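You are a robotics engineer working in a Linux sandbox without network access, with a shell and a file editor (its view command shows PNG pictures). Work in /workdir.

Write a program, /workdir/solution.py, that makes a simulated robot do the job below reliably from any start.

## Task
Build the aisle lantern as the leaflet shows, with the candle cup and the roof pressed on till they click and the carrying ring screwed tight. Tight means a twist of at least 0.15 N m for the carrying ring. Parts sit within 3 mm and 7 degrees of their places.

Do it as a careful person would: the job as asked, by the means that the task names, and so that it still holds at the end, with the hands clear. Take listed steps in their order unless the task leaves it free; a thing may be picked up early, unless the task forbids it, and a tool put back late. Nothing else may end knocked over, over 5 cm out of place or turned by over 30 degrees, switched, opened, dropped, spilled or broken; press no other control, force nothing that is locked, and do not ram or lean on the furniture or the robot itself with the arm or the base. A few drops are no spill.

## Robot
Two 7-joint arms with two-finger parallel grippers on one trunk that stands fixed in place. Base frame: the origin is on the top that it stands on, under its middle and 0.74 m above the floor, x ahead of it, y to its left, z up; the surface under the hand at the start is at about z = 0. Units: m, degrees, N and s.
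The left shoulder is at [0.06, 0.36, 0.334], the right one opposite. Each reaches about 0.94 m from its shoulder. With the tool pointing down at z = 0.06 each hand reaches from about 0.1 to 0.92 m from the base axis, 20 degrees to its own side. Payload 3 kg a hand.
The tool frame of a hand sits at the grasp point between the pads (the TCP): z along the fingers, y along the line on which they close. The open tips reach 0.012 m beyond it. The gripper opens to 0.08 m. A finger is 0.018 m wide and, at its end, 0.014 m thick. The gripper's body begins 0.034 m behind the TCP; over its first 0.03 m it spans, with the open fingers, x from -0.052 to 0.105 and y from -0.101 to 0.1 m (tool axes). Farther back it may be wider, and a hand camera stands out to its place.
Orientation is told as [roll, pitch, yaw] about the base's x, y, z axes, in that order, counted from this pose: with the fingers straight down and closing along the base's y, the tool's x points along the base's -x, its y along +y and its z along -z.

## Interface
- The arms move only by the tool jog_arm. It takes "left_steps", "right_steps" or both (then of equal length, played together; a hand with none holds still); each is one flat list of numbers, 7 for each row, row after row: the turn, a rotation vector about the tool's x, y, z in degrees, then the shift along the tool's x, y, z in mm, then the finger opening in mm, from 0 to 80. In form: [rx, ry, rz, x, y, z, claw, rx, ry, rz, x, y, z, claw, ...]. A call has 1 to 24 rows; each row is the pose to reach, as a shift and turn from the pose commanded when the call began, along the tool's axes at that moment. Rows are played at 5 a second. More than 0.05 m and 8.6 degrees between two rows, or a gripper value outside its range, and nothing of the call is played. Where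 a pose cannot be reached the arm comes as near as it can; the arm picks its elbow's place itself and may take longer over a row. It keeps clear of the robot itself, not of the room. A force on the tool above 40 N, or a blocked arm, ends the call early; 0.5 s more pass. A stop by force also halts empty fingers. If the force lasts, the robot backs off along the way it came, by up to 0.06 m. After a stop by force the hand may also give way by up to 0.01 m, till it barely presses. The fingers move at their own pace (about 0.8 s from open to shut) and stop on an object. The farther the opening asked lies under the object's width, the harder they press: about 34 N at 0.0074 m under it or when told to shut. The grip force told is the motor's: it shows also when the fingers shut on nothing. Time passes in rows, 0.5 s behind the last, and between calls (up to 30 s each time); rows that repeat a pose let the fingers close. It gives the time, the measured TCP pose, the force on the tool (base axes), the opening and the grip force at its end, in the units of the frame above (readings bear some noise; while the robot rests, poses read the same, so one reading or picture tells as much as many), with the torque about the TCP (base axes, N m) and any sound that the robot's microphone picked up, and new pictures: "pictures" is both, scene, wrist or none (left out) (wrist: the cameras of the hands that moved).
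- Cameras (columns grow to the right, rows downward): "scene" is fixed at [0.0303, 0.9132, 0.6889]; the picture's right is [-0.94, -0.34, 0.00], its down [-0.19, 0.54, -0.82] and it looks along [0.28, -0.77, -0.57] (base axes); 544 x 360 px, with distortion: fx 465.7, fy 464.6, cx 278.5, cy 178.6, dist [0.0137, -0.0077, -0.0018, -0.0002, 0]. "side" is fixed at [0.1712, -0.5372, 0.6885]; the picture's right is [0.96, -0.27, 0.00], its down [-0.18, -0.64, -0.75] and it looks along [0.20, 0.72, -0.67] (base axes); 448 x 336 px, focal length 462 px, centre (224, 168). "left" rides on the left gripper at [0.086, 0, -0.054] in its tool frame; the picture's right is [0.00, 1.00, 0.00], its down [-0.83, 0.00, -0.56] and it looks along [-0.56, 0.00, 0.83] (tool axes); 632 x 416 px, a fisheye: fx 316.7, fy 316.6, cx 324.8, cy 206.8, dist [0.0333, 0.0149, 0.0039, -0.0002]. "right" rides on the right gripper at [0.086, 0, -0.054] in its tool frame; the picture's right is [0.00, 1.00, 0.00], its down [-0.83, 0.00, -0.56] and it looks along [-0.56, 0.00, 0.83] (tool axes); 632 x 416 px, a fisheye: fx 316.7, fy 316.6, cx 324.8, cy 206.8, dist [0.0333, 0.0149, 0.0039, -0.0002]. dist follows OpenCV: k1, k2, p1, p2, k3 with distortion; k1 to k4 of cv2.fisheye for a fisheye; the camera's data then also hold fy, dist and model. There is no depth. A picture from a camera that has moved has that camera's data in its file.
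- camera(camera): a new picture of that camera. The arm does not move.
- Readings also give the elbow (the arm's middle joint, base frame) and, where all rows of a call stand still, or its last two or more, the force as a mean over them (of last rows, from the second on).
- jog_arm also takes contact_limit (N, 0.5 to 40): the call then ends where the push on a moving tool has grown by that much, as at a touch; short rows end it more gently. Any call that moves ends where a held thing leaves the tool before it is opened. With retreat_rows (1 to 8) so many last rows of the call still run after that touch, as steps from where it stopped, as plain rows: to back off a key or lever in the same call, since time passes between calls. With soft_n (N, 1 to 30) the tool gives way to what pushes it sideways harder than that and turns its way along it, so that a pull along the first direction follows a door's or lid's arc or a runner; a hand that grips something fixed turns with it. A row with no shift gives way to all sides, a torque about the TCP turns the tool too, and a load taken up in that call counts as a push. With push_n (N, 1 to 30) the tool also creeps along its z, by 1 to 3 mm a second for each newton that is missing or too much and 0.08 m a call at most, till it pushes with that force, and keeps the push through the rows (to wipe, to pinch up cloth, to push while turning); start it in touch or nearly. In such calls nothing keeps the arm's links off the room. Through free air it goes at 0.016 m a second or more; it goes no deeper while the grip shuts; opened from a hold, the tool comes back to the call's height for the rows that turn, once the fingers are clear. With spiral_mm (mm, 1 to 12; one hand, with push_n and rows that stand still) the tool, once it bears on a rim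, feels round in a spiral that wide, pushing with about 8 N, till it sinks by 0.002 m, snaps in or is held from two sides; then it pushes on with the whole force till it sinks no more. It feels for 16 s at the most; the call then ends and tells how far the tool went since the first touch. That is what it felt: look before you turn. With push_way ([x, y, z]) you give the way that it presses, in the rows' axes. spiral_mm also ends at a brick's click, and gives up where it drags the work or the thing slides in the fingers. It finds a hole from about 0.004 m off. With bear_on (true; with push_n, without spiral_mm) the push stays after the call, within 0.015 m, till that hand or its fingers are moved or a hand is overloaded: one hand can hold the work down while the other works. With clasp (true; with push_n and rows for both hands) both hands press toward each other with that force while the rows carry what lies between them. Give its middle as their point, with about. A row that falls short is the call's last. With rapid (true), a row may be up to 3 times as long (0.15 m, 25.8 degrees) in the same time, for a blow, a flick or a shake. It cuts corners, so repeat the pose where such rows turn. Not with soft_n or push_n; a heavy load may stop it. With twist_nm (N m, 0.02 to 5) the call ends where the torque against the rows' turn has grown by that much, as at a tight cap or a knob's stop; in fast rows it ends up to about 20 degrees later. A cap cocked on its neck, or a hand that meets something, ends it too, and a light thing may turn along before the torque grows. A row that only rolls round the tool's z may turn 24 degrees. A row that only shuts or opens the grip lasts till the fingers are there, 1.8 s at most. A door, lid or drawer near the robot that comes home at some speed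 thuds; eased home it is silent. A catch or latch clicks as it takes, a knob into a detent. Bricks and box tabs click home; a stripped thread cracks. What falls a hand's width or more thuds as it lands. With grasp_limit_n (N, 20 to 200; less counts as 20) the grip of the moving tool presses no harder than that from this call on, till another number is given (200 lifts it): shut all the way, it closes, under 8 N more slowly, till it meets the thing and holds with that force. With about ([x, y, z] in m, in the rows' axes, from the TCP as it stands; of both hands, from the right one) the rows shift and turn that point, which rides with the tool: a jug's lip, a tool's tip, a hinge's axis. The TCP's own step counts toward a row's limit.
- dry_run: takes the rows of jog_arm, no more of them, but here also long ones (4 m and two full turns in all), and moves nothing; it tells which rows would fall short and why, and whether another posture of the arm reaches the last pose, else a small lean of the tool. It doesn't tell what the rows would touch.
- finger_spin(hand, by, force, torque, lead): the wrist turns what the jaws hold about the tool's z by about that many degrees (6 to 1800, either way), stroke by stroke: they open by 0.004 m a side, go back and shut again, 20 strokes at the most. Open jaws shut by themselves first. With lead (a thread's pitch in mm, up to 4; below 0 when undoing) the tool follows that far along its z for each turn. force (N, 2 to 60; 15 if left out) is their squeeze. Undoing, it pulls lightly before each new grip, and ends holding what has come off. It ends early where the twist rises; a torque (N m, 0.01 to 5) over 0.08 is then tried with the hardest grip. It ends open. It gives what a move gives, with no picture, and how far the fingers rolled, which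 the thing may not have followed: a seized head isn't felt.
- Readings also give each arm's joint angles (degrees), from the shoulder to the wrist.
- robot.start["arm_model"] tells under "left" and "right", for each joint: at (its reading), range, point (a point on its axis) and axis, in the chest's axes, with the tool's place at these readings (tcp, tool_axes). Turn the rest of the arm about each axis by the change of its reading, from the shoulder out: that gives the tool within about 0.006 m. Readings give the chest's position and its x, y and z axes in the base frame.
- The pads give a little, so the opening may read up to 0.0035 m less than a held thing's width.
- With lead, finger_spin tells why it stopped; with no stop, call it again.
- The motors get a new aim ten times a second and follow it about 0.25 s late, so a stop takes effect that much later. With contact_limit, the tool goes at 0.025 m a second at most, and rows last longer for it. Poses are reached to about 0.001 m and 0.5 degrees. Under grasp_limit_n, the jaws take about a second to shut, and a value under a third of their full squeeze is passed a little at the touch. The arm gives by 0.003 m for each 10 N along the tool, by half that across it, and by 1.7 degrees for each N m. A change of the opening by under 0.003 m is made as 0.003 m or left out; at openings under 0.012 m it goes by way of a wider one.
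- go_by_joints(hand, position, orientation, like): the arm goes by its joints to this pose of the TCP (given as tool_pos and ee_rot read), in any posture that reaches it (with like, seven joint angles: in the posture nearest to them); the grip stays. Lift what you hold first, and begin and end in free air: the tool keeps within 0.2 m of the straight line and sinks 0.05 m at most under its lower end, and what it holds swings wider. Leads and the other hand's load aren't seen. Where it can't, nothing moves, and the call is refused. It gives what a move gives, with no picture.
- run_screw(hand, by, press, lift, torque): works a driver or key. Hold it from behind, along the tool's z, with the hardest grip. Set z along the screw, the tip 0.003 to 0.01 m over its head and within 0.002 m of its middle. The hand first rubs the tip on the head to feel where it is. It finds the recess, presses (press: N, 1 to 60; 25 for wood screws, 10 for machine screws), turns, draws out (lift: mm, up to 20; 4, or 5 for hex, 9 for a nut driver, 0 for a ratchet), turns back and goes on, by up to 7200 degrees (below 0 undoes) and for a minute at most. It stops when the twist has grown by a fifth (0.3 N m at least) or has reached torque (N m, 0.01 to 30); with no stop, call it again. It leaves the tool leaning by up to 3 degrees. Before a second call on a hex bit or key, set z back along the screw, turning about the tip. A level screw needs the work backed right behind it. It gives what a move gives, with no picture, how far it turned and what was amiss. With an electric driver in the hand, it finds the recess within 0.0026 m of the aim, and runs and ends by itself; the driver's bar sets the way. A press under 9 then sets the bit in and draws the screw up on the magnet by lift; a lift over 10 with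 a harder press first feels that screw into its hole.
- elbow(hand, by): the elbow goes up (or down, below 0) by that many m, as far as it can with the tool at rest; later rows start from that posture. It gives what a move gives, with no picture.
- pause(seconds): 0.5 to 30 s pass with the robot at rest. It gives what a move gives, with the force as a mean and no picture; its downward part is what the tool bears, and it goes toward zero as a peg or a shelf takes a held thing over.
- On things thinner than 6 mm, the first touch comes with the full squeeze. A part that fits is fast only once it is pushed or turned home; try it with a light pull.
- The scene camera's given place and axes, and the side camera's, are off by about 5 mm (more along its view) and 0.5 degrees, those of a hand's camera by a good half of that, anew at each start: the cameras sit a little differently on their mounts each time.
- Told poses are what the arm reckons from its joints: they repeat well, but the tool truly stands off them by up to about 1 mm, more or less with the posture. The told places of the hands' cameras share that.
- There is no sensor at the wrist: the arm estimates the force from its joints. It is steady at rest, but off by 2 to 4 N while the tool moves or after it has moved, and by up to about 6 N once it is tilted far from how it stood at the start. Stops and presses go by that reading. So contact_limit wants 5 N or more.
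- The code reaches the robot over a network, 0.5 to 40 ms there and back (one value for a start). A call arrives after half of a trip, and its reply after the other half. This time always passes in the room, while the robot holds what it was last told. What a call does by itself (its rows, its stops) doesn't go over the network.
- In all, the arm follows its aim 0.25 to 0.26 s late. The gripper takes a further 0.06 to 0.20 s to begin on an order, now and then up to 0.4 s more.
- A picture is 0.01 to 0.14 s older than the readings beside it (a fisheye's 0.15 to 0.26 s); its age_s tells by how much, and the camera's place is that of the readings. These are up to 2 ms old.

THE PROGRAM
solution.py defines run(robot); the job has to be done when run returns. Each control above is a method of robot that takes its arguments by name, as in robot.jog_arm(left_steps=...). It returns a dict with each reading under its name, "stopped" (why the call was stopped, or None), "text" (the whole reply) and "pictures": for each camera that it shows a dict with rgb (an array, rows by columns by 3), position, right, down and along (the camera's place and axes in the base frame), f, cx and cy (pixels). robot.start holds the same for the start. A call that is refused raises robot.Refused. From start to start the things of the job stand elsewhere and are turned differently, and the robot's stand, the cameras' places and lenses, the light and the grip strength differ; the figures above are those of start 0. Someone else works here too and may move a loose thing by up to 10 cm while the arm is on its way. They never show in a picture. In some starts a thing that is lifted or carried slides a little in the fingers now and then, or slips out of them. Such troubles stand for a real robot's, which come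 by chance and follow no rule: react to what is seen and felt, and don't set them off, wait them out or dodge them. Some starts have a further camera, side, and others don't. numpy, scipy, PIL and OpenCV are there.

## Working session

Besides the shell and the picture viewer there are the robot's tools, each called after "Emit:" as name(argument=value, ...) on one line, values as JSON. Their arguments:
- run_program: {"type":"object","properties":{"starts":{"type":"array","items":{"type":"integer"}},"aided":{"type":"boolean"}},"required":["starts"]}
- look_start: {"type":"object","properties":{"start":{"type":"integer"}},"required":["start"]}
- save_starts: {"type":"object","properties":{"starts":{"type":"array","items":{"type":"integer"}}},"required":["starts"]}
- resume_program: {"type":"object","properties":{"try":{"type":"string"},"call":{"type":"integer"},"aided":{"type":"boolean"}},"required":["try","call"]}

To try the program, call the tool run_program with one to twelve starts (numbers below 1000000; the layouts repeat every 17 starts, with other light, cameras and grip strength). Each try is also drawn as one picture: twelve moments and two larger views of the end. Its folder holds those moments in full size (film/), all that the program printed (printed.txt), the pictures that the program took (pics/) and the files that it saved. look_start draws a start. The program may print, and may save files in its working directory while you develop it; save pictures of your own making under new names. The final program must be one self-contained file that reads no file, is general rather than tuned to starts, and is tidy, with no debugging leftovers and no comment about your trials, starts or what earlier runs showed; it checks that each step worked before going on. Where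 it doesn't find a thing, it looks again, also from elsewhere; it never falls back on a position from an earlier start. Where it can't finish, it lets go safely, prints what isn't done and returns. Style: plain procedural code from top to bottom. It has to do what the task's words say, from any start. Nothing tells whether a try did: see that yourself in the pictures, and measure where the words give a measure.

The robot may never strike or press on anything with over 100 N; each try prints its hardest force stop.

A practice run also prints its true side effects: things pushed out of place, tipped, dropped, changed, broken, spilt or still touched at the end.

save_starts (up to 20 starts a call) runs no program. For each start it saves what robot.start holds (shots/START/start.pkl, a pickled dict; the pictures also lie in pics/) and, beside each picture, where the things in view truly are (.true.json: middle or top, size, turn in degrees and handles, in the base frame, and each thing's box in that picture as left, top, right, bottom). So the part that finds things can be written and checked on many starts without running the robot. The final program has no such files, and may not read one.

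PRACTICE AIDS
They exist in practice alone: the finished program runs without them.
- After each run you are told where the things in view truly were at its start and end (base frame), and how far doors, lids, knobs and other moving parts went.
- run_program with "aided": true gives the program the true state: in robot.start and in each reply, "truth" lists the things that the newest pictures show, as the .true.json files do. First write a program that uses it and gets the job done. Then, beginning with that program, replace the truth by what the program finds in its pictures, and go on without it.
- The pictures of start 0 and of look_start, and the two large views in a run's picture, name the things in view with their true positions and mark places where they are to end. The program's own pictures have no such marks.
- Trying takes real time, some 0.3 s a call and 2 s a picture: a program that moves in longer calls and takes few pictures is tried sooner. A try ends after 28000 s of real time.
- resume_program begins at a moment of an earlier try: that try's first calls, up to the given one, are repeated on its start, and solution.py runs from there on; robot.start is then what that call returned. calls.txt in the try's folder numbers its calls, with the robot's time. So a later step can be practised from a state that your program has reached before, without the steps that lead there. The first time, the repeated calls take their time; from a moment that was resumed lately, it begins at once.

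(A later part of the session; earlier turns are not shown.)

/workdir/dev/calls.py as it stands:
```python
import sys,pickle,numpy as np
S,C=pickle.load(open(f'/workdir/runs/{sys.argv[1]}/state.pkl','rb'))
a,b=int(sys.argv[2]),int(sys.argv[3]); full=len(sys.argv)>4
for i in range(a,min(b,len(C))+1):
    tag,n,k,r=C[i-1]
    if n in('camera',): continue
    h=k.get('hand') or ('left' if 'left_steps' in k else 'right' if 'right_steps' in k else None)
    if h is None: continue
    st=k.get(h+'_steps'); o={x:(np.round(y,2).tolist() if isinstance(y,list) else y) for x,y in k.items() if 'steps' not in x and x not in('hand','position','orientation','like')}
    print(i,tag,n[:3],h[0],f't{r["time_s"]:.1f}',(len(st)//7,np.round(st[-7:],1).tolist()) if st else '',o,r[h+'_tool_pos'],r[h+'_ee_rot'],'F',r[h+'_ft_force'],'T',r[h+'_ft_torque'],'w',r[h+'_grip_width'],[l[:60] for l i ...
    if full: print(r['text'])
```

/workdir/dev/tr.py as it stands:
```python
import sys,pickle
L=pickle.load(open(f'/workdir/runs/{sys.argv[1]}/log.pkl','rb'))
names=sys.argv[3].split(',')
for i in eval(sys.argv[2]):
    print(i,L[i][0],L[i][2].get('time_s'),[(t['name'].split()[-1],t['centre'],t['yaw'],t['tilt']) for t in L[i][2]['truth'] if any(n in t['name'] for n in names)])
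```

Emit:
run_program(starts=[17,19,20,21,22,23,26,27,28,29,31,33], aided=true)

```text
start 17: the program ran to its end; ended at 1 s after 1 calls; force stops 0; side effects: none; picture: runs/024_start17/film.png
truly, at the start (base frame, m): lantern frame middle [0.179, 0.191, 0.072], turned -88.0 degrees; votive candle middle [0.295, 0.24, 0.026], turned 149.0 degrees; lantern pane middle [0.379, 0.02, 0.07], turned -6.0 degrees; lantern pane middle [0.374, -0.024, 0.07], turned -6.0 degrees; lantern pane middle [0.368, -0.075, 0.07], turned -6.0 degrees; lantern pane middle [0.363, -0.119, 0.07], turned -6.0 degrees; chimney hood middle [0.523, -0.002, 0.006], turned -123.0 degrees; candle cup middle [0.436, 0.133, 0.024], turned 61.0 degrees; lantern roof middle [0.338, 0.445, 0.046], turned -97.0 degrees; carrying ring middle [0.21, -0.006, 0.01], turned 56.0 degrees; leaflet middle [0.615, 0.392, 0.133], turned -86.0 degrees; pane block middle [0.371, -0.049, 0.016], turned -96.0 degrees
truly, at the end (base frame, m): lantern frame middle [0.179, 0.191, 0.072], turned -88.0 degrees; votive candle middle [0.295, 0.24, 0.026], turned 149.0 degrees; lantern pane middle [0.379, 0.02, 0.07], turned -6.0 degrees; lantern pane middle [0.374, -0.024, 0.07], turned -6.0 degrees; lantern pane middle [0.368, -0.075, 0.07], turned -6.0 degrees; lantern pane middle [0.363, -0.119, 0.07], turned -6.0 degrees; chimney hood middle [0.523, -0.002, 0.006], turned -123.0 degrees; candle cup middle [0.436, 0.133, 0.024], turned 61.0 degrees; lantern roof middle [0.338, 0.445, 0.046], turned -97.0 degrees; carrying ring middle [0.21, -0.006, 0.01], turned 56.0 degrees; leaflet middle [0.615, 0.392, 0.133], turned -86.0 degrees; pane block middle [0.371, -0.049,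 0.016], turned -96.0 degrees

start 19: the program ran to its end; ended at 739 s after 430 calls; force stops 0; side effects: none; picture: runs/024_start19/film.png
truly, at the start (base frame, m): lantern frame middle [0.267, 0.106, 0.072], turned 96.0 degrees; votive candle middle [0.214, 0.272, 0.026], turned -41.0 degrees; lantern pane middle [0.368, -0.018, 0.07], turned 11.0 degrees; lantern pane middle [0.376, -0.062, 0.07], turned 11.0 degrees; lantern pane middle [0.385, -0.112, 0.07], turned 11.0 degrees; lantern pane middle [0.394, -0.156, 0.07], turned 11.0 degrees; chimney hood middle [0.1, -0.148, 0.006], turned 169.0 degrees; candle cup middle [0.444, 0.169, 0.024], turned 180.0 degrees; lantern roof middle [0.388, 0.368, 0.046], turned 11.0 degrees; carrying ring middle [0.078, 0.142, 0.01], turned -131.0 degrees; leaflet middle [0.591, 0.45, 0.133], turned -90.0 degrees; pane block middle [0.381, -0.087, 0.016], turned -79.0 degrees
truly, at the end (base frame, m): lantern frame middle [0.39, 0.099, 0.072], turned 96.0 degrees; votive candle middle [0.39, 0.099, 0.077], turned -95.0 degrees; lantern pane middle [0.442, 0.104, 0.08], turned 96.0 degrees; lantern pane middle [0.339, 0.094, 0.08], turned 96.0 degrees; lantern pane middle [0.385, 0.15, 0.08], turned 6.0 degrees; lantern pane middle [0.395, 0.047, 0.08], turned 6.0 degrees; chimney hood middle [0.39, 0.099, 0.209], turned -134.0 degrees; candle cup middle [0.39, 0.099, 0.042], turned 155.0 degrees; lantern roof middle [0.39, 0.099, 0.181], turned 6.0 degrees; carrying ring middle [0.39, 0.099, 0.243], turned 12.0 degrees; pane block middle [0.381, -0.087, 0.016], turned -79.0 degrees

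start 20: the program ran to its end; ended at 640 s after 378 calls; force stops 0; side effects: none; picture: runs/024_start20/film.png
truly, at the start (base frame, m): lantern frame middle [0.238, -0.099, 0.072], turned -174.0 degrees; votive candle middle [0.474, 0.051, 0.026], turned 34.0 degrees; lantern pane middle [0.552, -0.171, 0.07], turned -30.0 degrees; lantern pane middle [0.53, -0.21, 0.07], turned -30.0 degrees; lantern pane middle [0.504, -0.254, 0.07], turned -30.0 degrees; lantern pane middle [0.482, -0.293, 0.07], turned -30.0 degrees; chimney hood middle [0.334, -0.337, 0.006], turned 134.0 degrees; candle cup middle [0.21, 0.297, 0.024], turned 117.0 degrees; lantern roof middle [0.339, 0.158, 0.046], turned 113.0 degrees; carrying ring middle [0.259, -0.438, 0.01], turned 10.0 degrees; leaflet middle [0.629, 0.184, 0.133], turned -93.0 degrees; pane block middle [0.517, -0.232, 0.016], turned -120.0 degrees
truly, at the end (base frame, m): lantern frame middle [0.239, -0.099, 0.072], turned -175.0 degrees; votive candle middle [0.238, -0.099, 0.077], turned 39.0 degrees; lantern pane middle [0.552, -0.169, 0.07], turned -30.0 degrees; lantern pane middle [0.187, -0.104, 0.08], turned -85.0 degrees; lantern pane middle [0.29, -0.095, 0.08], turned -85.0 degrees; lantern pane middle [0.243, -0.151, 0.08], turned 5.0 degrees; chimney hood middle [0.238, -0.1, 0.209], turned 139.0 degrees; candle cup middle [0.239, -0.099, 0.042], turned 123.0 degrees; lantern roof middle [0.239, -0.099, 0.181], turned 95.0 degrees; carrying ring middle [0.239, -0.099, 0.243], turned 127.0 degrees

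start 21: the program ran to its end; ended at 124 s after 43 calls; force stops 0; side effects: none; picture: runs/024_start21/film.png
truly, at the start (base frame, m): lantern frame middle [0.252, 0.076, 0.072], turned 101.0 degrees; votive candle middle [0.263, 0.314, 0.026], turned 6.0 degrees; lantern pane middle [0.528, -0.089, 0.07], turned -25.0 degrees; lantern pane middle [0.51, -0.13, 0.07], turned -25.0 degrees; lantern pane middle [0.488, -0.177, 0.07], turned -25.0 degrees; lantern pane middle [0.47, -0.217, 0.07], turned -25.0 degrees; chimney hood middle [0.286, -0.259, 0.006], turned -171.0 degrees; candle cup middle [0.067, 0.183, 0.024], turned 109.0 degrees; lantern roof middle [0.391, 0.288, 0.046], turned -136.0 degrees; carrying ring middle [0.281, -0.067, 0.01], turned -116.0 degrees; leaflet middle [0.633, 0.272, 0.133], turned -93.0 degrees; pane block middle [0.499, -0.153, 0.016], turned -115.0 degrees
truly, at the end (base frame, m): lantern frame middle [0.252, 0.076, 0.072], turned 101.0 degrees; votive candle middle [0.263, 0.314, 0.026], turned 6.0 degrees; lantern pane middle [0.528, -0.089, 0.07], turned -25.0 degrees; lantern pane middle [0.51, -0.13, 0.07], turned -25.0 degrees; lantern pane middle [0.488, -0.177, 0.07], turned -25.0 degrees; lantern pane middle [0.47, -0.217, 0.07], turned -25.0 degrees; chimney hood middle [0.286, -0.259, 0.006], turned -171.0 degrees; candle cup middle [0.067, 0.183, 0.024], turned 109.0 degrees; lantern roof middle [0.391, 0.288, 0.046], turned -136.0 degrees; carrying ring middle [0.281, -0.067, 0.01], turned -116.0 degrees

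start 22: the program ran to its end; ended at 700 s after 400 calls; force stops 0; side effects: none; picture: runs/024_start22/film.png
truly, at the start (base frame, m): lantern frame middle [0.374, 0.249, 0.072], turned 87.0 degrees; votive candle middle [0.224, 0.337, 0.026], turned 73.0 degrees; lantern pane middle [0.392, 0.036, 0.07], turned 13.0 degrees; lantern pane middle [0.402, -0.007, 0.07], turned 13.0 degrees; lantern pane middle [0.413, -0.057, 0.07], turned 13.0 degrees; lantern pane middle [0.423, -0.1, 0.07], turned 13.0 degrees; chimney hood middle [0.237, 0.19, 0.006], turned -162.0 degrees; candle cup middle [0.165, 0.418, 0.024], turned 76.0 degrees; lantern roof middle [0.382, 0.431, 0.046], turned -79.0 degrees; carrying ring middle [0.208, -0.118, 0.01], turned 173.0 degrees; leaflet middle [0.584, 0.517, 0.133], turned -95.0 degrees
truly, at the end (base frame, m): lantern frame middle [0.473, 0.179, 0.072], turned 85.0 degrees; votive candle middle [0.472, 0.179, 0.077], turned -171.0 degrees; lantern pane middle [0.477, 0.231, 0.08], turned 175.0 degrees; lantern pane middle [0.524, 0.175, 0.08], turned 85.0 degrees; lantern pane middle [0.421, 0.183, 0.08], turned 85.0 degrees; lantern pane middle [0.469, 0.128, 0.08], turned -5.0 degrees; chimney hood middle [0.473, 0.18, 0.209], turned 179.0 degrees; candle cup middle [0.473, 0.179, 0.042], turned -41.0 degrees; lantern roof middle [0.473, 0.179, 0.181], turned 176.0 degrees; carrying ring middle [0.473, 0.179, 0.243], turned -32.0 degrees; pane block middle [0.407, -0.032, 0.016], turned -77.0 degrees

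start 23: the program ran to its end; ended at 953 s after 534 calls; force stops 1, the hardest at 40 N; side effects: lantern ring is still touched; picture: runs/024_start23/film.png
truly, at the start (base frame, m): lantern frame middle [0.139, 0.192, 0.072], turned -82.0 degrees; votive candle middle [0.162, 0.487, 0.026], turned -156.0 degrees; lantern pane middle [0.318, 0.088, 0.07], turned -2.0 degrees; lantern pane middle [0.316, 0.044, 0.07], turned -2.0 degrees; lantern pane middle [0.314, -0.007, 0.07], turned -2.0 degrees; lantern pane middle [0.313, -0.052, 0.07], turned -2.0 degrees; chimney hood middle [0.325, 0.181, 0.006], turned -46.0 degrees; candle cup middle [0.459, 0.058, 0.024], turned -173.0 degrees; lantern roof middle [0.378, 0.49, 0.046], turned -133.0 degrees; carrying ring middle [0.093, -0.1, 0.01], turned 137.0 degrees; leaflet middle [0.597, 0.477, 0.133], turned -93.0 degrees; pane block middle [0.315, 0.018, 0.016], turned -92.0 degrees
truly, at the end (base frame, m): lantern frame middle [0.18, 0.14, 0.072], turned -82.0 degrees; votive candle middle [0.181, 0.139, 0.077], turned 136.0 degrees; lantern pane middle [0.128, 0.132, 0.08], turned -83.0 degrees; lantern pane middle [0.173, 0.191, 0.08], turned 8.0 degrees; lantern pane middle [0.186, 0.089, 0.08], turned 8.0 degrees; lantern pane middle [0.231, 0.146, 0.08], turned -82.0 degrees; chimney hood middle [0.18, 0.14, 0.209], turned -98.0 degrees; candle cup middle [0.18, 0.14, 0.042], turned -166.0 degrees; lantern roof middle [0.18, 0.14, 0.181], turned -172.0 degrees; carrying ring middle [0.354, 0.017, 0.436], turned -9.0 degrees; pane block middle [0.315, 0.018, 0.016], turned -92.0 degrees

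start 26: the program ran to its end; ended at 739 s after 426 calls; force stops 0; side effects: none; picture: runs/024_start26/film.png
truly, at the start (base frame, m): lantern frame middle [0.402, 0.195, 0.072], turned 60.0 degrees; votive candle middle [0.236, 0.281, 0.026], turned -180.0 degrees; lantern pane middle [0.247, 0.019, 0.07], turned 27.0 degrees; lantern pane middle [0.267, -0.021, 0.07], turned 27.0 degrees; lantern pane middle [0.291, -0.066, 0.07], turned 27.0 degrees; lantern pane middle [0.311, -0.106, 0.07], turned 27.0 degrees; chimney hood middle [0.194, 0.135, 0.006], turned 5.0 degrees; candle cup middle [0.169, 0.266, 0.024], turned -135.0 degrees; lantern roof middle [0.282, 0.447, 0.046], turned 0.0 degrees; carrying ring middle [0.413, -0.015, 0.01], turned -127.0 degrees; leaflet middle [0.551, 0.544, 0.133], turned -88.0 degrees
truly, at the end (base frame, m): lantern frame middle [0.402, 0.195, 0.072], turned 59.0 degrees; votive candle middle [0.403, 0.195, 0.077], turned 153.0 degrees; lantern pane middle [0.358, 0.222, 0.08], turned 59.0 degrees; lantern pane middle [0.376, 0.151, 0.08], turned -31.0 degrees; lantern pane middle [0.429, 0.239, 0.08], turned -31.0 degrees; lantern pane middle [0.447, 0.168, 0.08], turned 59.0 degrees; chimney hood middle [0.402, 0.195, 0.209], turned -17.0 degrees; candle cup middle [0.402, 0.195, 0.042], turned -146.0 degrees; lantern roof middle [0.402, 0.195, 0.181], turned -121.0 degrees; carrying ring middle [0.402, 0.195, 0.243], turned -175.0 degrees; pane block middle [0.279, -0.043, 0.016], turned -63.0 degrees

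start 27: the program ran to its end; ended at 813 s after 478 calls; force stops 0; side effects: none; picture: runs/024_start27/film.png
truly, at the start (base frame, m): lantern frame middle [0.139, 0.122, 0.072], turned -131.0 degrees; votive candle middle [0.333, 0.432, 0.026], turned 28.0 degrees; lantern pane middle [0.372, -0.009, 0.07], turned -79.0 degrees; lantern pane middle [0.328, -0.018, 0.07], turned -79.0 degrees; lantern pane middle [0.278, -0.028, 0.07], turned -79.0 degrees; lantern pane middle [0.234, -0.036, 0.07], turned -79.0 degrees; chimney hood middle [0.366, 0.212, 0.006], turned 146.0 degrees; candle cup middle [0.467, 0.13, 0.024], turned -72.0 degrees; lantern roof middle [0.518, 0.392, 0.046], turned 36.0 degrees; carrying ring middle [0.125, -0.054, 0.01], turned -115.0 degrees; leaflet middle [0.685, 0.092, 0.133], turned -134.0 degrees; pane block middle [0.303, -0.023, 0.016], turned -169.0 degrees
truly, at the end (base frame, m): lantern frame middle [0.215, 0.13, 0.072], turned -131.0 degrees; votive candle middle [0.215, 0.129, 0.077], turned -87.0 degrees; lantern pane middle [0.176, 0.164, 0.08], turned -131.0 degrees; lantern pane middle [0.181, 0.091, 0.08], turned -41.0 degrees; lantern pane middle [0.253, 0.095, 0.08], turned -131.0 degrees; lantern pane middle [0.25, 0.168, 0.08], turned -41.0 degrees; chimney hood middle [0.215, 0.129, 0.209], turned -148.0 degrees; candle cup middle [0.215, 0.13, 0.042], turned -7.0 degrees; lantern roof middle [0.215, 0.13, 0.181], turned 49.0 degrees; carrying ring middle [0.215, 0.13, 0.243], turned -4.0 degrees; pane block middle [0.303, -0.023, 0.016], turned -169.0 degrees

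start 28: the program ran to its end; ended at 1 s after 1 calls; force stops 0; side effects: none; picture: runs/024_start28/film.png
truly, at the start (base frame, m): lantern frame middle [0.215, 0.013, 0.072], turned 88.0 degrees; votive candle middle [0.402, 0.111, 0.026], turned -75.0 degrees; lantern pane middle [0.447, -0.031, 0.07], turned -2.0 degrees; lantern pane middle [0.445, -0.075, 0.07], turned -2.0 degrees; lantern pane middle [0.443, -0.127, 0.07], turned -2.0 degrees; lantern pane middle [0.441, -0.171, 0.07], turned -2.0 degrees; chimney hood middle [0.477, -0.264, 0.006], turned 172.0 degrees; candle cup middle [0.223, 0.193, 0.024], turned -180.0 degrees; lantern roof middle [0.375, 0.33, 0.046], turned 127.0 degrees; carrying ring middle [0.334, -0.077, 0.01], turned 26.0 degrees; leaflet middle [0.609, 0.356, 0.133], turned -87.0 degrees; pane block middle [0.444, -0.101, 0.016], turned -92.0 degrees
truly, at the end (base frame, m): lantern frame middle [0.215, 0.013, 0.072], turned 88.0 degrees; votive candle middle [0.402, 0.111, 0.026], turned -75.0 degrees; lantern pane middle [0.447, -0.031, 0.07], turned -2.0 degrees; lantern pane middle [0.445, -0.075, 0.07], turned -2.0 degrees; lantern pane middle [0.443, -0.127, 0.07], turned -2.0 degrees; lantern pane middle [0.441, -0.171, 0.07], turned -2.0 degrees; chimney hood middle [0.477, -0.264, 0.006], turned 172.0 degrees; candle cup middle [0.223, 0.193, 0.024], turned -180.0 degrees; lantern roof middle [0.375, 0.33, 0.046], turned 127.0 degrees; carrying ring middle [0.334, -0.077, 0.01], turned 26.0 degrees; leaflet middle [0.609, 0.356, 0.133], turned -87.0 degrees; pane block middle [0.444, -0.101, 0.016], turned -92.0 degrees

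start 29: the program ran to its end; ended at 1 s after 1 calls; force stops 0; side effects: none; picture: runs/024_start29/film.png
truly, at the start (base frame, m): lantern frame middle [0.332, 0.133, 0.072], turned -9.0 degrees; votive candle middle [0.209, 0.204, 0.026], turned 94.0 degrees; lantern pane middle [0.305, 0.006, 0.07], turned -1.0 degrees; lantern pane middle [0.304, -0.038, 0.07], turned -1.0 degrees; lantern pane middle [0.303, -0.089, 0.07], turned -1.0 degrees; lantern pane middle [0.302, -0.134, 0.07], turned -1.0 degrees; chimney hood middle [0.48, 0.199, 0.006], turned -50.0 degrees; candle cup middle [0.214, 0.307, 0.024], turned 98.0 degrees; lantern roof middle [0.398, 0.35, 0.046], turned 145.0 degrees; carrying ring middle [0.145, 0.119, 0.01], turned 70.0 degrees; leaflet middle [0.651, 0.334, 0.133], turned -89.0 degrees; pane block middle [0.303, -0.064, 0.016], turned -91.0 degrees
truly, at the end (base frame, m): lantern frame middle [0.332, 0.133, 0.072], turned -9.0 degrees; votive candle middle [0.209, 0.204, 0.026], turned 94.0 degrees; lantern pane middle [0.305, 0.006, 0.07], turned -1.0 degrees; lantern pane middle [0.304, -0.038, 0.07], turned -1.0 degrees; lantern pane middle [0.303, -0.089, 0.07], turned -1.0 degrees; lantern pane middle [0.302, -0.134, 0.07], turned -1.0 degrees; chimney hood middle [0.48, 0.199, 0.006], turned -50.0 degrees; candle cup middle [0.214, 0.307, 0.024], turned 98.0 degrees; lantern roof middle [0.398, 0.35, 0.046], turned 145.0 degrees; carrying ring middle [0.145, 0.119, 0.01], turned 70.0 degrees; leaflet middle [0.651, 0.334, 0.133], turned -89.0 degrees; pane block middle [0.303, -0.064, 0.016], turned -91.0 degrees

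start 31: the program ran to its end; ended at 933 s after 516 calls; force stops 0; side effects: none; picture: runs/024_start31/film.png
truly, at the start (base frame, m): lantern frame middle [0.354, 0.166, 0.072], turned 40.0 degrees; votive candle middle [0.318, 0.339, 0.026], turned 69.0 degrees; lantern pane middle [0.233, 0.03, 0.07], turned -36.0 degrees; lantern pane middle [0.207, -0.005, 0.07], turned -36.0 degrees; lantern pane middle [0.176, -0.047, 0.07], turned -36.0 degrees; lantern pane middle [0.15, -0.083, 0.07], turned -36.0 degrees; chimney hood middle [0.426, -0.067, 0.006], turned -49.0 degrees; candle cup middle [0.505, 0.134, 0.024], turned 4.0 degrees; lantern roof middle [0.52, 0.347, 0.046], turned -15.0 degrees; carrying ring middle [0.136, 0.074, 0.01], turned 63.0 degrees; leaflet middle [0.701, 0.105, 0.133], turned -138.0 degrees; pane block middle [0.191, -0.026, 0.016], turned -126.0 degrees
truly, at the end (base frame, m): lantern frame middle [0.354, 0.166, 0.072], turned 40.0 degrees; votive candle middle [0.353, 0.166, 0.077], turned 33.0 degrees; lantern pane middle [0.32, 0.206, 0.08], turned 40.0 degrees; lantern pane middle [0.315, 0.133, 0.08], turned -50.0 degrees; lantern pane middle [0.393, 0.199, 0.08], turned -50.0 degrees; lantern pane middle [0.387, 0.126, 0.08], turned 40.0 degrees; chimney hood middle [0.173, -0.214, 0.074], turned 5.0 degrees; candle cup middle [0.354, 0.166, 0.042], turned 88.0 degrees; lantern roof middle [0.174, -0.214, 0.046], turned -26.0 degrees; carrying ring middle [0.174, -0.214, 0.111], turned 0.0 degrees; pane block middle [0.191, -0.026, 0.016], turned -126.0 degrees

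start 33: the program ran to its end; ended at 912 s after 522 calls; force stops 0; side effects: none; picture: runs/024_start33/film.png
truly, at the start (base frame, m): lantern frame middle [0.188, 0.159, 0.072], turned -74.0 degrees; votive candle middle [0.355, 0.361, 0.026], turned 22.0 degrees; lantern pane middle [0.315, -0.085, 0.07], turned -61.0 degrees; lantern pane middle [0.276, -0.106, 0.07], turned -61.0 degrees; lantern pane middle [0.23, -0.131, 0.07], turned -61.0 degrees; lantern pane middle [0.191, -0.152, 0.07], turned -61.0 degrees; chimney hood middle [0.288, 0.319, 0.006], turned 94.0 degrees; candle cup middle [0.338, 0.115, 0.024], turned -36.0 degrees; lantern roof middle [0.552, 0.359, 0.046], turned -137.0 degrees; carrying ring middle [0.115, -0.038, 0.01], turned 179.0 degrees; leaflet middle [0.708, 0.212, 0.133], turned -135.0 degrees; pane block middle [0.253, -0.119, 0.016], turned -151.0 degrees
truly, at the end (base frame, m): lantern frame middle [0.206, 0.143, 0.072], turned -76.0 degrees; votive candle middle [0.206, 0.143, 0.077], turned 21.0 degrees; lantern pane middle [0.155, 0.129, 0.08], turned -76.0 degrees; lantern pane middle [0.193, 0.193, 0.08], turned -166.0 degrees; lantern pane middle [0.256, 0.155, 0.08], turned -76.0 degrees; lantern pane middle [0.218, 0.092, 0.08], turned 14.0 degrees; chimney hood middle [0.206, 0.143, 0.209], turned 90.0 degrees; candle cup middle [0.206, 0.143, 0.042], turned 128.0 degrees; lantern roof middle [0.206, 0.143, 0.181], turned 104.0 degrees; carrying ring middle [0.206, 0.143, 0.243], turned -131.0 degrees; pane block middle [0.253, -0.119, 0.016], turned -151.0 degrees
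```

```bash
cd /workdir/runs; for s in 17 28 29 21; do echo == $s; tail -12 024_start$s/trace.txt | cut -c1-220; done; grep -h -A3 "Trouble\|FALLEN" 024_start{19,20,22,23,26,27,31,33}/trace.txt | cut -c1-200 | head -80; grep END 024_*/trace.txt
```

```text
== 17
  File "/workdir/dev/sol.py", line 712, in jog
    job.now = job.robot.jog_arm(**{hand + "_steps": flat}, **options)
              ~~~~~~~~~~~~~~~~~^^^^^^^^^^^^^^^^^^^^^^^^^^^^^^^^^^^^^^
  File "/workdir/dev/harness.py", line 10, in call
    r=f(**k); s.n+=1
    return self._answer()
           ~~~~~~~~~~~~^^
Refused: 80.10000000000001 is not a number from 0 to 80
END calls 0 pics 0 sim 0.0 real 1 cpu 1
== 28
  File "/workdir/dev/sol.py", line 712, in jog
    job.now = job.robot.jog_arm(**{hand + "_steps": flat}, **options)
              ~~~~~~~~~~~~~~~~~^^^^^^^^^^^^^^^^^^^^^^^^^^^^^^^^^^^^^^
  File "/workdir/dev/harness.py", line 10, in call
    r=f(**k); s.n+=1
    return self._answer()
           ~~~~~~~~~~~~^^
Refused: 80.19999999999999 is not a number from 0 to 80
END calls 0 pics 0 sim 0.0 real 1 cpu 1
== 29
  File "/workdir/dev/sol.py", line 712, in jog
    job.now = job.robot.jog_arm(**{hand + "_steps": flat}, **options)
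              ~~~~~~~~~~~~~~~~~^^^^^^^^^^^^^^^^^^^^^^^^^^^^^^^^^^^^^^
  File "/workdir/dev/harness.py", line 10, in call
    r=f(**k); s.n+=1
    return self._answer()
           ~~~~~~~~~~~~^^
Refused: 80.10000000000001 is not a number from 0 to 80
END calls 0 pics 0 sim 0.0 real 1 cpu 1
== 21
Trouble: no clear way for the left arm
Trouble: no clear way for the left arm
Trouble: no clear way for the left arm
Trouble: no clear way for the left arm
Not done: cup
END calls 43 pics 8 sim 124.5 real 216 cpu 75
Trouble: the hood slipped out of the fingers
FALLEN hood [ 0.1   -0.149  0.072]
   truth chimney hood [0.101, -0.149, 0.006] 176.0 0
found again hood
  #58 look l hood moved 1.9 err(-1.1,0.0,0.0;0)
--
Trouble: the pane 4 slipped out of the fingers
FALLEN pane 4 [ 0.552 -0.17   0.071]
   truth lantern pane [0.552, -0.169, 0.07] -30.0 0
   truth lantern pane [0.186, -0.105, 0.08] -84.0 0
   truth lantern pane [0.289, -0.094, 0.08] -84.0 0
--
Trouble: the roof slipped out of the fingers
FALLEN roof [ 0.52  -0.05   0.123]
   truth lantern roof [0.519, -0.05, 0.046] -180.0 0
found again roof
  #57 look r roof moved 1.0 err(1.0,0.8,0.0;0)
--
Trouble: the roof slipped out of the fingers
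FALLEN roof [ 0.519 -0.048  0.139]
   truth lantern roof [0.521, -0.046, 0.046] 179.0 0
found again roof
  #67 look r roof moved 1.4 err(0.4,1.1,0.0;0)
--
Trouble: the left arm was stopped on its way
Trouble: the ring slipped out of the fingers
FALLEN ring [ 0.434 -0.029  0.299]
   truth carrying ring [0.465, 0.18, 0.011] -100.0 101
found again ring
  #99 look l ring moved 4.8 err(1.4,1.9,-1.0;0)
--
Trouble: the ring slipped out of the fingers
FALLEN ring [0.49  0.177 0.096]
   truth carrying ring [0.477, 0.168, 0.011] -66.0 101
found again ring
  #110 look l ring moved 3.0 err(0.2,2.5,0.1;0)
--
Trouble: the other hand missed the ring
Not done: ring
END calls 534 pics 115 sim 953.4 real 1472 cpu 124
--
Trouble: the candle slipped out of the fingers
FALLEN candle [0.237 0.279 0.103]
   truth votive candle [0.233, 0.27, 0.026] 169.0 0
   truth candle cup [0.402, 0.195, 0.042] -145.0 0
found again candle
--
Trouble: the cup slipped out of the fingers
FALLEN cup [0.468 0.129 0.063]
   truth candle cup [0.467, 0.129, 0.024] -71.0 0
found again cup
  #24 look r cup moved 2.4 err(1.0,-1.2,0.0;0)
--
Trouble: the roof slipped out of the fingers
FALLEN roof [0.518 0.391 0.14 ]
   truth lantern roof [0.518, 0.391, 0.046] 36.0 0
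found again roof
  #68 look l roof moved 0.3 err(0.4,0.1,-0.0;-0)
--
Trouble: the ring did not click
  #62 look r roof moved 15.7 err(11.0,7.6,-88.0;-0) | ring err(-4.4,2.0,-6.5;0)
  #63 look r roof moved 28.6 err(5.4,11.1,-87.0;10) | ring err(-5.0,1.3,-6.3;0)
  #64 look r roof moved 41.2 err(0.3,14.5,-87.0;17) | ring err(-8.8,0.9,-10.7;0)
--
Trouble: the ring does not go in
  #70 look r roof moved 3.5 err(-4.2,1.6,-92.0;30) | ring err(-8.4,8.5,-11.0;0)
  #71 look r roof moved 9.3 err(-8.5,-0.0,-26.0;25) | ring err(-8.6,7.7,-10.5;0)
  #72 look r roof moved 15.4 err(-11.9,0.3,-26.0;23) | ring err(-7.9,7.9,-10.5;0)
--
Trouble: the ring slipped out of the fingers
  [424 t725 ] ['heard: thud']
FALLEN ring [ 0.159 -0.177  0.778]
   truth carrying ring [0.174, -0.214, 0.111] 0.0 0
found again ring
  #95 look l ring moved 146.7 err(65.4,23.3,-69.7;0)
--
Trouble: cannot get hold of the ring
Not done: ring
END calls 516 pics 107 sim 932.9 real 1691 cpu 179
--
024_start17/trace.txt:END calls 0 pics 0 sim 0.0 real 1 cpu 1
024_start19/trace.txt:END calls 430 pics 83 sim 739.1 real 1323 cpu 75
024_start20/trace.txt:END calls 378 pics 72 sim 639.9 real 1161 cpu 60
024_start21/trace.txt:END calls 43 pics 8 sim 124.5 real 216 cpu 75
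024_start22/trace.txt:END calls 400 pics 76 sim 699.8 real 1233 cpu 77
024_start23/trace.txt:END calls 534 pics 115 sim 953.4 real 1472 cpu 124
024_start26/trace.txt:END calls 426 pics 84 sim 738.8 real 1268 cpu 72
024_start27/trace.txt:END calls 478 pics 97 sim 813.0 real 1373 cpu 70
024_start28/trace.txt:END calls 0 pics 0 sim 0.0 real 1 cpu 1
024_start29/trace.txt:END calls 0 pics 0 sim 0.0 real 1 cpu 1
024_start31/trace.txt:END calls 516 pics 107 sim 932.9 real 1691 cpu 179
024_start33/trace.txt:END calls 522 pics 105 sim 911.6 real 1611 cpu 102
```

```bash
cd /workdir/runs; grep -v "  #" 024_start31/trace.txt | cut -c1-200 | sed -n 14,60p; echo; grep -h "pop" 024_*/trace.txt
```

```text
pane 2 seated [0.9 0.2 0.6] [ 0.1 -0.1  0. ]
take pane 3 right cost 1.1 lean 0 -> True 0.0027 t 261.3
pane down -0.0001 [0.3, -0.6, 0.7] False
pane 3 seated [-0.4 -0.   0.3] [0.1 0.3 0.1]
take pane 4 right cost 0.3 lean 0 -> True 0.0027 t 298.8
pane down 0.0003 [1.9, -0.3, 3.1] False
pane 4 seated [ 0.5 -0.6  0.5] [-0.   0.1  0.1]
take roof left cost 0.4 lean 0 -> True 0.0359 t 345.1
roof down 0.0016 [0.0, 0.5, 0.7] False
roof seated [0.3 0.2 1.7] [ 0.  -0.2 -0.1]
  [209 t365 roof] ['heard: snap']
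pressed 28 True 0.135 [-8.6, 5.1, 25.3]
take hood right cost 0.4 lean 0 -> True 0.052 t 393.0
hood down 0.0004 [0.4, 0.1, 2.8] False
hood seated [0.8 0.  0.3] [ 0.1 -0.4  0.1]
take ring right cost 3.4 lean 18 -> True 0.017 t 439.6
put down
take ring left cost 0.9 lean 0 -> False 0.0679 t 473.5
take ring left cost 0.2 lean 0 -> True 0.0256 t 488.8
ring seen [0.65 0.49 0.55 0.39 0.41] [ 0.0001 -0.0008  0.0003 -0.024  -0.0105  0.071 ]
handed over
rim 0.0073
  [309 t549 ins ring] ['heard: pop']
ring down 0.0023 [3.2, -2.3, 15.0] False
ring seated [0.6 0.  2.2] [ 0.1  0.9 -0.7]
  before ([0.9, -1.3, 1.0], [0.25, 0.16, -0.04]) gripped [1.3, -1.1, 1.0] [0.27, 0.16, -0.05] [0.3512, 0.1666, 0.2612]
pressed 28 False 0.2107 [0.2, -4.9, 27.4]
pressed 30 False 0.2106 [-0.4, -6.1, 31.1]
Trouble: the ring did not click
Trouble: the ring does not go in
found again roof
found again roof
Trouble: the ring slipped out of the fingers
  [424 t725 ] ['heard: thud']
FALLEN ring [ 0.159 -0.177  0.778]
   truth carrying ring [0.174, -0.214, 0.111] 0.0 0
found again ring
take ring left cost 4.2 lean 30 -> False 0.0679 t 811.0
take ring left cost 0.0 lean 0 -> False 0.0679 t 818.5
take ring left cost 0.9 lean 0 -> False 0.0679 t 829.4
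take ring left cost 2.5 lean 18 -> False 0.0679 t 842.8
take ring left cost 2.5 lean 18 -> False 0.0679 t 854.7
take ring left cost 0.7 lean 0 -> False 0.0679 t 861.0
take ring left cost 2.8 lean 18 -> False 0.0679 t 879.7
take ring left cost 2.8 lean 18 -> False 0.0679 t 891.1
take ring left cost 3.4 lean 18 -> False 0.0679 t 902.3
take ring left cost 1.7 lean 30 -> False 0.0679 t 912.7

  [309 t549 ins ring] ['heard: pop']
```

```bash
cd /workdir/runs; for s in 19 22; do echo == $s; sed -n '/ring seen/,$p' 024_start$s/trace.txt | cut -c1-180; done
```

```text
== 19
ring seen [0.62 0.43 0.48 0.44 0.42] [ 0.0006 -0.001   0.0002 -0.0014  0.0077 -0.0311]
handed over
  #73 look r roof moved 0.8 err(0.1,-0.1,0.0;0) | ring err(-0.1,-0.4,0.5;0)
  #74 look r roof moved 0.2 err(0.2,-0.2,0.0;0) | ring err(-0.9,-0.8,0.8;0)
rim 0.0076
  [376 t644 ins ring] ['stopped in row 5 (right hand): it sank and bears again, or is held from two sides; the com']
ring down 0.0009 [-0.8, 0.4, 0.2] False
  #75 look r roof moved 0.1 err(0.2,-0.1,0.0;0) | ring err(-0.7,-0.8,1.6;0)
ring seated [-1.1 -0.   1.1] [ 0.1 -1.3  0.2]
  #76 look r roof moved 0.4 err(-0.2,-0.3,0.0;0)
  before ([-0.6, 0.8, -0.4], [-0.09, -0.1, 0.0]) gripped [0.4, -0.7, -0.3] [-0.06, -0.05, 0.01] [0.3895, 0.0993, 0.2661]
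stroke 180 180 180 False [1.3, 2.4, 2.0] [-0.04, -0.16, 0.04] [0.3904, 0.1001, 0.2654]
  held against -0.03 [-1.5, 0.1, -0.1] [0.0, -0.22, 0.07] [0.3904, 0.1001, 0.2652]
  #77 look r roof moved 0.4 err(0.2,-0.5,0.0;0)
  before ([-1.6, 1.5, -1.2], [-0.17, -0.17, 0.15]) gripped [-1.3, 1.5, -1.1] [-0.25, -0.29, 0.05] [0.3892, 0.0989, 0.2647]
stroke 180 180 360 False [2.3, 3.4, 0.5] [-0.1, -0.02, 0.0] [0.3909, 0.1002, 0.264]
  held against -0.01 [-0.4, 0.4, -1.2] [-0.04, -0.05, 0.01] [0.3909, 0.1002, 0.2638]
  #78 look r roof moved 0.2 err(0.1,-0.5,0.0;0)
  before ([0.0, 1.0, -0.8], [-0.1, 0.03, -0.04]) gripped [-0.5, 1.3, -0.8] [-0.06, 0.02, -0.03] [0.389, 0.0985, 0.2641]
stroke 180 180 540 False [3.7, 5.2, 0.9] [-0.13, -0.18, 0.04] [0.3899, 0.0996, 0.2641]
  held against 0.0 [-0.5, 0.7, -1.1] [-0.11, -0.11, 0.04] [0.3901, 0.0993, 0.2641]
  #79 look r roof moved 0.4 err(0.3,0.4,0.0;0)
  before ([-0.7, 1.6, -0.9], [-0.23, -0.01, -0.01]) gripped [-0.2, 1.0, -0.8] [-0.2, -0.04, -0.02] [0.3892, 0.0986, 0.2626]
stroke 180 180 720 False [4.2, 3.3, -0.7] [0.0, -0.13, 0.06] [0.3905, 0.0994, 0.2623]
  held against 0.01 [-1.3, 0.7, -1.2] [-0.11, -0.18, 0.05] [0.3915, 0.0997, 0.2618]
  #80 look r roof moved 1.2 err(0.8,0.0,0.0;-0)
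  before ([-0.7, 0.8, -1.3], [-0.12, -0.04, 0.0]) gripped [0.2, -0.2, 0.9] [0.01, -0.03, -0.02] [0.3907, 0.0991, 0.2639]
stroke 180 180 900 False [-2.1, -3.0, 1.8] [-0.04, -0.04, 0.11] [0.3906, 0.099, 0.2633]
  held against -0.04 [-0.2, 0.7, -1.3] [-0.07, -0.04, 0.15] [0.3905, 0.0989, 0.2631]
  #81 look r roof moved 0.2 err(0.8,-0.1,0.0;-0)
  before ([-0.6, 1.1, -0.6], [-0.1, -0.13, 0.05]) gripped [-0.8, 1.5, -0.8] [-0.1, -0.12, 0.01] [0.3913, 0.0993, 0.2617]
stroke 180 180 1080 False [-3.1, -2.7, 1.2] [-0.08, -0.01, 0.09] [0.3903, 0.0985, 0.2609]
  held against 0.03 [0.1, 0.5, -1.5] [-0.08, -0.01, 0.06] [0.3904, 0.0984, 0.2609]
  #82 look r roof moved 0.1 err(0.8,-0.0,0.0;-0)
  before ([0.0, 0.9, -0.4], [-0.13, -0.07, 0.05]) gripped [-0.7, 1.5, -0.3] [-0.07, -0.03, -0.01] [0.392, 0.0999, 0.2613]
  [427 t734 screw] ['stopped in row 5 (right hand): the torque grew by the amount asked; the commanded pose is ']
stroke 180 23 1104 True [-0.1, 0.2, -0.1] [0.0, 0.06, 0.09] [0.3924, 0.0993, 0.2613]
  more 28 [-1.4, -1.8, 4.6] [0.07, 0.02, 0.6] [0.3925, 0.0994, 0.2613]
  held against 0.56 [-0.3, 0.0, -0.6] [0.01, -0.02, 0.04] [0.3926, 0.0992, 0.2611]
END calls 430 pics 83 sim 739.1 real 1323 cpu 75
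== 22
ring seen [0.5  0.48 0.41 0.41 0.41] [-0.0007  0.0012 -0.0002 -0.0099 -0.0036  0.0245]
handed over
  #66 look r roof moved 0.8 err(0.5,1.0,0.0;0) | ring err(-1.3,0.6,0.7;0)
  #67 look r roof moved 0.4 err(0.5,0.8,0.0;0) | ring err(-1.7,0.5,1.3;0)
rim 0.0099
  [346 t607 ins ring] ['stopped in row 5 (right hand): it sank and bears again, or is held from two sides; the com']
ring down 0.0009 [-1.2, -0.6, 1.7] False
  #68 look r roof moved 0.3 err(0.7,1.0,0.0;0) | ring err(-0.3,0.8,1.5;0)
ring seated [-1.  -0.3  1. ] [ 0.2 -1.3 -0.1]
  #69 look r roof moved 0.2 err(0.8,0.9,0.0;0)
  before ([0.5, -0.2, 0.4], [-0.08, -0.07, 0.26]) gripped [0.1, -2.2, 0.2] [-0.07, 0.01, 0.25] [0.4736, 0.1787, 0.2659]
stroke 180 180 180 False [0.8, -0.3, 2.3] [-0.09, 0.02, 0.26] [0.4737, 0.1786, 0.2651]
  held against 0.09 [0.6, -0.5, 0.0] [0.0, 0.05, 0.17] [0.4732, 0.179, 0.2647]
  #70 look r roof moved 0.3 err(0.6,0.8,0.0;0)
  before ([0.0, 0.2, 0.6], [0.05, -0.03, 0.2]) gripped [0.0, 0.0, 0.6] [0.06, -0.04, 0.14] [0.4735, 0.1785, 0.2652]
stroke 180 180 360 False [0.0, -1.2, 3.0] [-0.04, 0.0, 0.23] [0.4735, 0.1785, 0.2647]
  held against 0.05 [0.4, -0.9, -0.7] [0.13, 0.07, 0.18] [0.4738, 0.1789, 0.2633]
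  #71 look r roof moved 0.3 err(0.4,0.9,0.0;0)
  before ([0.7, -1.3, 0.3], [-0.01, -0.08, 0.11]) gripped [0.7, -2.3, 0.4] [0.04, -0.01, 0.19] [0.474, 0.1786, 0.265]
stroke 180 180 540 False [0.1, -1.6, 2.9] [0.25, 0.09, 0.23] [0.473, 0.1787, 0.2642]
  held against 0.05 [-0.2, -1.1, 0.5] [0.06, 0.05, 0.18] [0.4737, 0.179, 0.2632]
  #72 look r roof moved 0.4 err(0.7,0.8,0.0;0)
  before ([0.3, -0.3, 1.2], [-0.08, -0.03, 0.17]) gripped [-0.3, -1.5, 1.7] [0.08, -0.14, 0.22] [0.4735, 0.1785, 0.2645]
stroke 180 180 721 False [0.6, -1.9, 2.8] [0.11, 0.01, 0.1] [0.4736, 0.1784, 0.2638]
  held against -0.04 [0.8, -1.6, 0.6] [0.16, 0.08, 0.14] [0.4733, 0.1781, 0.263]
  #73 look r roof moved 0.4 err(0.4,0.7,0.0;0)
  before ([0.6, -0.4, 0.2], [0.07, 0.04, 0.06]) gripped [0.2, -2.3, 0.5] [-0.03, 0.01, 0.11] [0.4739, 0.1787, 0.2634]
stroke 180 180 901 False [-2.8, -6.3, 4.0] [0.26, 0.06, 0.09] [0.4732, 0.1788, 0.2628]
  held against -0.02 [0.7, -1.9, 1.6] [0.23, 0.07, 0.11] [0.4731, 0.1788, 0.2628]
  #74 look r roof moved 0.1 err(0.6,0.7,0.0;0)
  before ([0.7, -1.0, -0.2], [-0.02, 0.18, 0.23]) gripped [-0.3, -3.4, 0.2] [-0.06, 0.08, 0.23] [0.4738, 0.1785, 0.2617]
stroke 180 180 1081 False [-2.7, -5.2, 1.4] [0.0, 0.08, 0.2] [0.4735, 0.1789, 0.2611]
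  held against 0.02 [0.4, -0.9, 0.5] [0.02, 0.12, 0.18] [0.4733, 0.1788, 0.2611]
  #75 look r roof moved 0.3 err(0.8,0.9,0.0;0)
  before ([1.0, -0.6, -0.1], [0.01, 0.07, 0.19]) gripped [0.4, -3.0, 0.1] [0.08, 0.14, 0.34] [0.4749, 0.1787, 0.2611]
  [397 t695 screw] ['stopped in row 6 (right hand): the torque grew by the amount asked; the commanded pose is ']
stroke 180 30 1110 True [0.0, -0.5, 0.3] [0.1, 0.05, 0.51] [0.4739, 0.1792, 0.2612]
  more 35 [1.3, -0.4, 2.4] [0.07, 0.13, 1.0] [0.474, 0.1792, 0.2612]
  held against 0.61 [1.0, -0.1, -1.0] [-0.26, 0.17, 0.39] [0.4746, 0.1787, 0.2595]
END calls 400 pics 76 sim 699.8 real 1233 cpu 77
```

```bash
cd /workdir/dev; python3 calls.py 024_start31 305 322 | cut -c1-330; python3 calls.py 024_start31 309 309 full | tail -22 | cut -c1-600 | grep -v "joint\|elbow\|chest"; python3 tr.py 024_start31 "range(58,64)" roof,ring,frame,hood;  python3 tr.py 023_start8 "range(61,66)" roof,ring,frame
```

```text
307 ins ring jog r t529.9 (2, [-0.1, 0.4, 0.1, -0.3, 0.3, 3.5, 0.0]) {'contact_limit': 7} [0.3515, 0.167, 0.2764] [-0.3, 1.7, 159.6] F [0.9, -0.8, 0.3] T [0.18, 0.21, -0.06] w 0.0053 [] 
308 ins ring jog r t531.6 (7, [-0.0, -0.0, 0.0, -0.3, 0.1, 9.0, 0.0]) {'contact_limit': 7} [0.3519, 0.1669, 0.2713] [-0.3, 1.7, 159.6] F [1.6, -0.6, 0.4] T [0.04, 0.14, 0.07] w 0.0053 [] stopped in row 6 (right hand): the force on the tool changed
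309 ins ring jog r t549.0 (5, [0.0, 0.0, 0.0, 0.0, 0.0, 0.0, 0.0]) {'push_n': 10, 'push_way': [-0.03, 0.01, 1.0], 'spiral_mm': 3} [0.3538, 0.1677, 0.2667] [-0.7, 1.5, 160.1] F [-0.4, -2.0, 7.8] T [0.02, 0.09, 0.03] w 0.0052 ['heard: pop'] 
310 ins ring jog r t549.9 (2, [0.0, -0.0, -0.0, 0.0, -0.0, -1.4, 0.0]) {} [0.354, 0.1676, 0.2667] [-0.7, 1.5, 159.1] F [0.8, -2.6, 8.5] T [0.03, 0.2, 0.0] w 0.0052 [] 
311 ins ring jog r t550.9 (2, [-0.3, 0.1, -0.5, -2.2, 1.7, 3.1, 0.0]) {'contact_limit': 7} [0.3526, 0.1673, 0.2666] [-0.5, 1.9, 159.3] F [4.0, -0.9, 10.2] T [0.18, 0.19, 0.06] w 0.0052 [] 
312 ins ring jog r t551.8 (2, [-0.1, -0.3, -0.3, -1.0, 0.9, 3.1, 0.0]) {'contact_limit': 9} [0.3522, 0.1672, 0.2663] [-0.6, 1.9, 159.7] F [3.2, -2.3, 15.0] T [0.03, 0.08, 0.05] w 0.0052 [] 
315  jog r t554.3 (2, [-0.0, -0.0, -0.0, 0.1, -0.0, -3.7, 0.0]) {} [0.3521, 0.1671, 0.2666] [-0.5, 1.7, 159.7] F [3.7, -1.0, 9.8] T [0.09, 0.13, 0.05] w 0.0052 [] 
316 screw jog r t556.4 (1, [0.0, 0.0, 0.0, 0.0, 0.0, 0.0, 60.0]) {} [0.3525, 0.1667, 0.2669] [-0.5, 1.5, 159.7] F [0.2, -0.4, 0.8] T [0.1, 0.17, 0.01] w 0.0598 [] 
319 screw jog r t558.8 (2, [-0.5, -1.5, 0.0, 1.3, -0.1, 0.9, 60.0]) {'contact_limit': 8} [0.3512, 0.1665, 0.2612] [0.4, 0.0, 159.7] F [0.9, -1.3, 1.0] T [0.25, 0.16, -0.04] w 0.0598 [] 
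320 screw jog r t560.1 (1, [0.0, 0.0, 0.0, 0.0, 0.0, 0.0, 0.0]) {'grasp_limit_n': 200} [0.3512, 0.1666, 0.2612] [0.4, 0.0, 159.7] F [1.3, -1.1, 1.0] T [0.27, 0.16, -0.05] w 0.0052 [] 
321 screw jog r t563.1 (12, [0.0, 0.0, 0.0, 0.0, 0.0, 0.0, 0.0]) {'push_n': 28, 'push_way': [0.0, -0.01, 1.0]} [0.3524, 0.1677, 0.2577] [0.0, -0.3, 159.7] F [0.2, -4.9, 27.4] T [0.23, 0.35, 0.16] w 0.0047 [] 
322 screw jog r t566.0 (12, [0.0, 0.0, 0.0, 0.0, 0.0, 0.0, 0.0]) {'push_n': 30, 'push_way': [0.01, -0.0, 1.0]} [0.3524, 0.1678, 0.2576] [0.0, -0.3, 159.7] F [-0.4, -6.1, 31.1] T [0.21, 0.42, 0.15] w 0.0047 [] 
left_ee_rot: [0.2, 0.1, -140.8]
left_ft_force: [2.1, -1.6, -0.5]
left_mean force: [2.12, -1.65, -0.49]
left_ft_torque: [0.22, 0.14, 0.05]
left_grip_width: 0.0679
left_grasp_force: 0.0
right_tool_pos: [0.3538, 0.1677, 0.2667]
right_ee_rot: [-0.7, 1.5, 160.1]
right_ft_force: [-0.4, -2.0, 7.8]
right_mean force: [1.77, -1.32, 8.34]
right_ft_torque: [0.02, 0.09, 0.03]
right_grip_width: 0.0052
right_grasp_force: 40.1
the right tool went since the first touch: [0.0002, 0.0013, 0.0014]
heard: pop
58 ins ring 523.5 [('frame', [0.354, 0.166, 0.072], 40.0, 0), ('hood', [0.354, 0.166, 0.209], -36.0, 0), ('roof', [0.354, 0.166, 0.181], -50.0, 0), ('ring', [0.354, 0.166, 0.327], -20.0, 1)]
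59 ins ring 528.5 [('frame', [0.354, 0.166, 0.072], 40.0, 0), ('hood', [0.354, 0.166, 0.209], -36.0, 0), ('roof', [0.354, 0.166, 0.181], -50.0, 0), ('ring', [0.352, 0.167, 0.26], -20.0, 1)]
60 ins ring 552.8 [('frame', [0.354, 0.166, 0.072], 40.0, 0), ('hood', [0.353, 0.167, 0.21], -35.0, 1), ('roof', [0.353, 0.167, 0.182], -49.0, 1), ('ring', [0.352, 0.167, 0.247], -20.0, 1)]
61 screw 557.4 [('frame', [0.354, 0.166, 0.072], 40.0, 0), ('hood', [0.354, 0.167, 0.21], -35.0, 0), ('roof', [0.353, 0.166, 0.182], -49.0, 0), ('ring', [0.353, 0.166, 0.247], -20.0, 0)]
62 ins ring 570.5 [('frame', [0.354, 0.166, 0.072], 40.0, 0), ('hood', [0.356, 0.166, 0.297], -35.0, 1), ('roof', [0.356, 0.166, 0.269], -49.0, 1), ('ring', [0.356, 0.165, 0.334], -22.0, 1)]
63 ins ring 573.8 [('frame', [0.354, 0.166, 0.072], 40.0, 0), ('hood', [0.372, 0.173, 0.296], -34.0, 2), ('roof', [0.371, 0.173, 0.268], -49.0, 2), ('ring', [0.373, 0.172, 0.333], -22.0, 2)]
61 screw 507.1 [('frame', [0.288, 0.005, 0.072], -102.0, 0), ('roof', [0.288, 0.005, 0.181], -102.0, 0), ('ring', [0.288, 0.005, 0.246], 168.0, 0)]
62 screw 521.4 [('frame', [0.288, 0.005, 0.072], -102.0, 0), ('roof', [0.288, 0.005, 0.181], -102.0, 0), ('ring', [0.288, 0.005, 0.246], -12.0, 0)]
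63 screw 539.5 [('frame', [0.289, 0.005, 0.072], -102.0, 0), ('roof', [0.289, 0.005, 0.181], -102.0, 0), ('ring', [0.289, 0.005, 0.245], 168.0, 0)]
64 screw 553.5 [('frame', [0.289, 0.005, 0.072], -102.0, 0), ('roof', [0.289, 0.005, 0.181], -102.0, 0), ('ring', [0.289, 0.005, 0.245], 47.0, 0)]
65 screw 568.3 [('frame', [0.289, 0.005, 0.072], -102.0, 0), ('roof', [0.289, 0.005, 0.181], -102.0, 0), ('ring', [0.289, 0.005, 0.244], -133.0, 0)]
```

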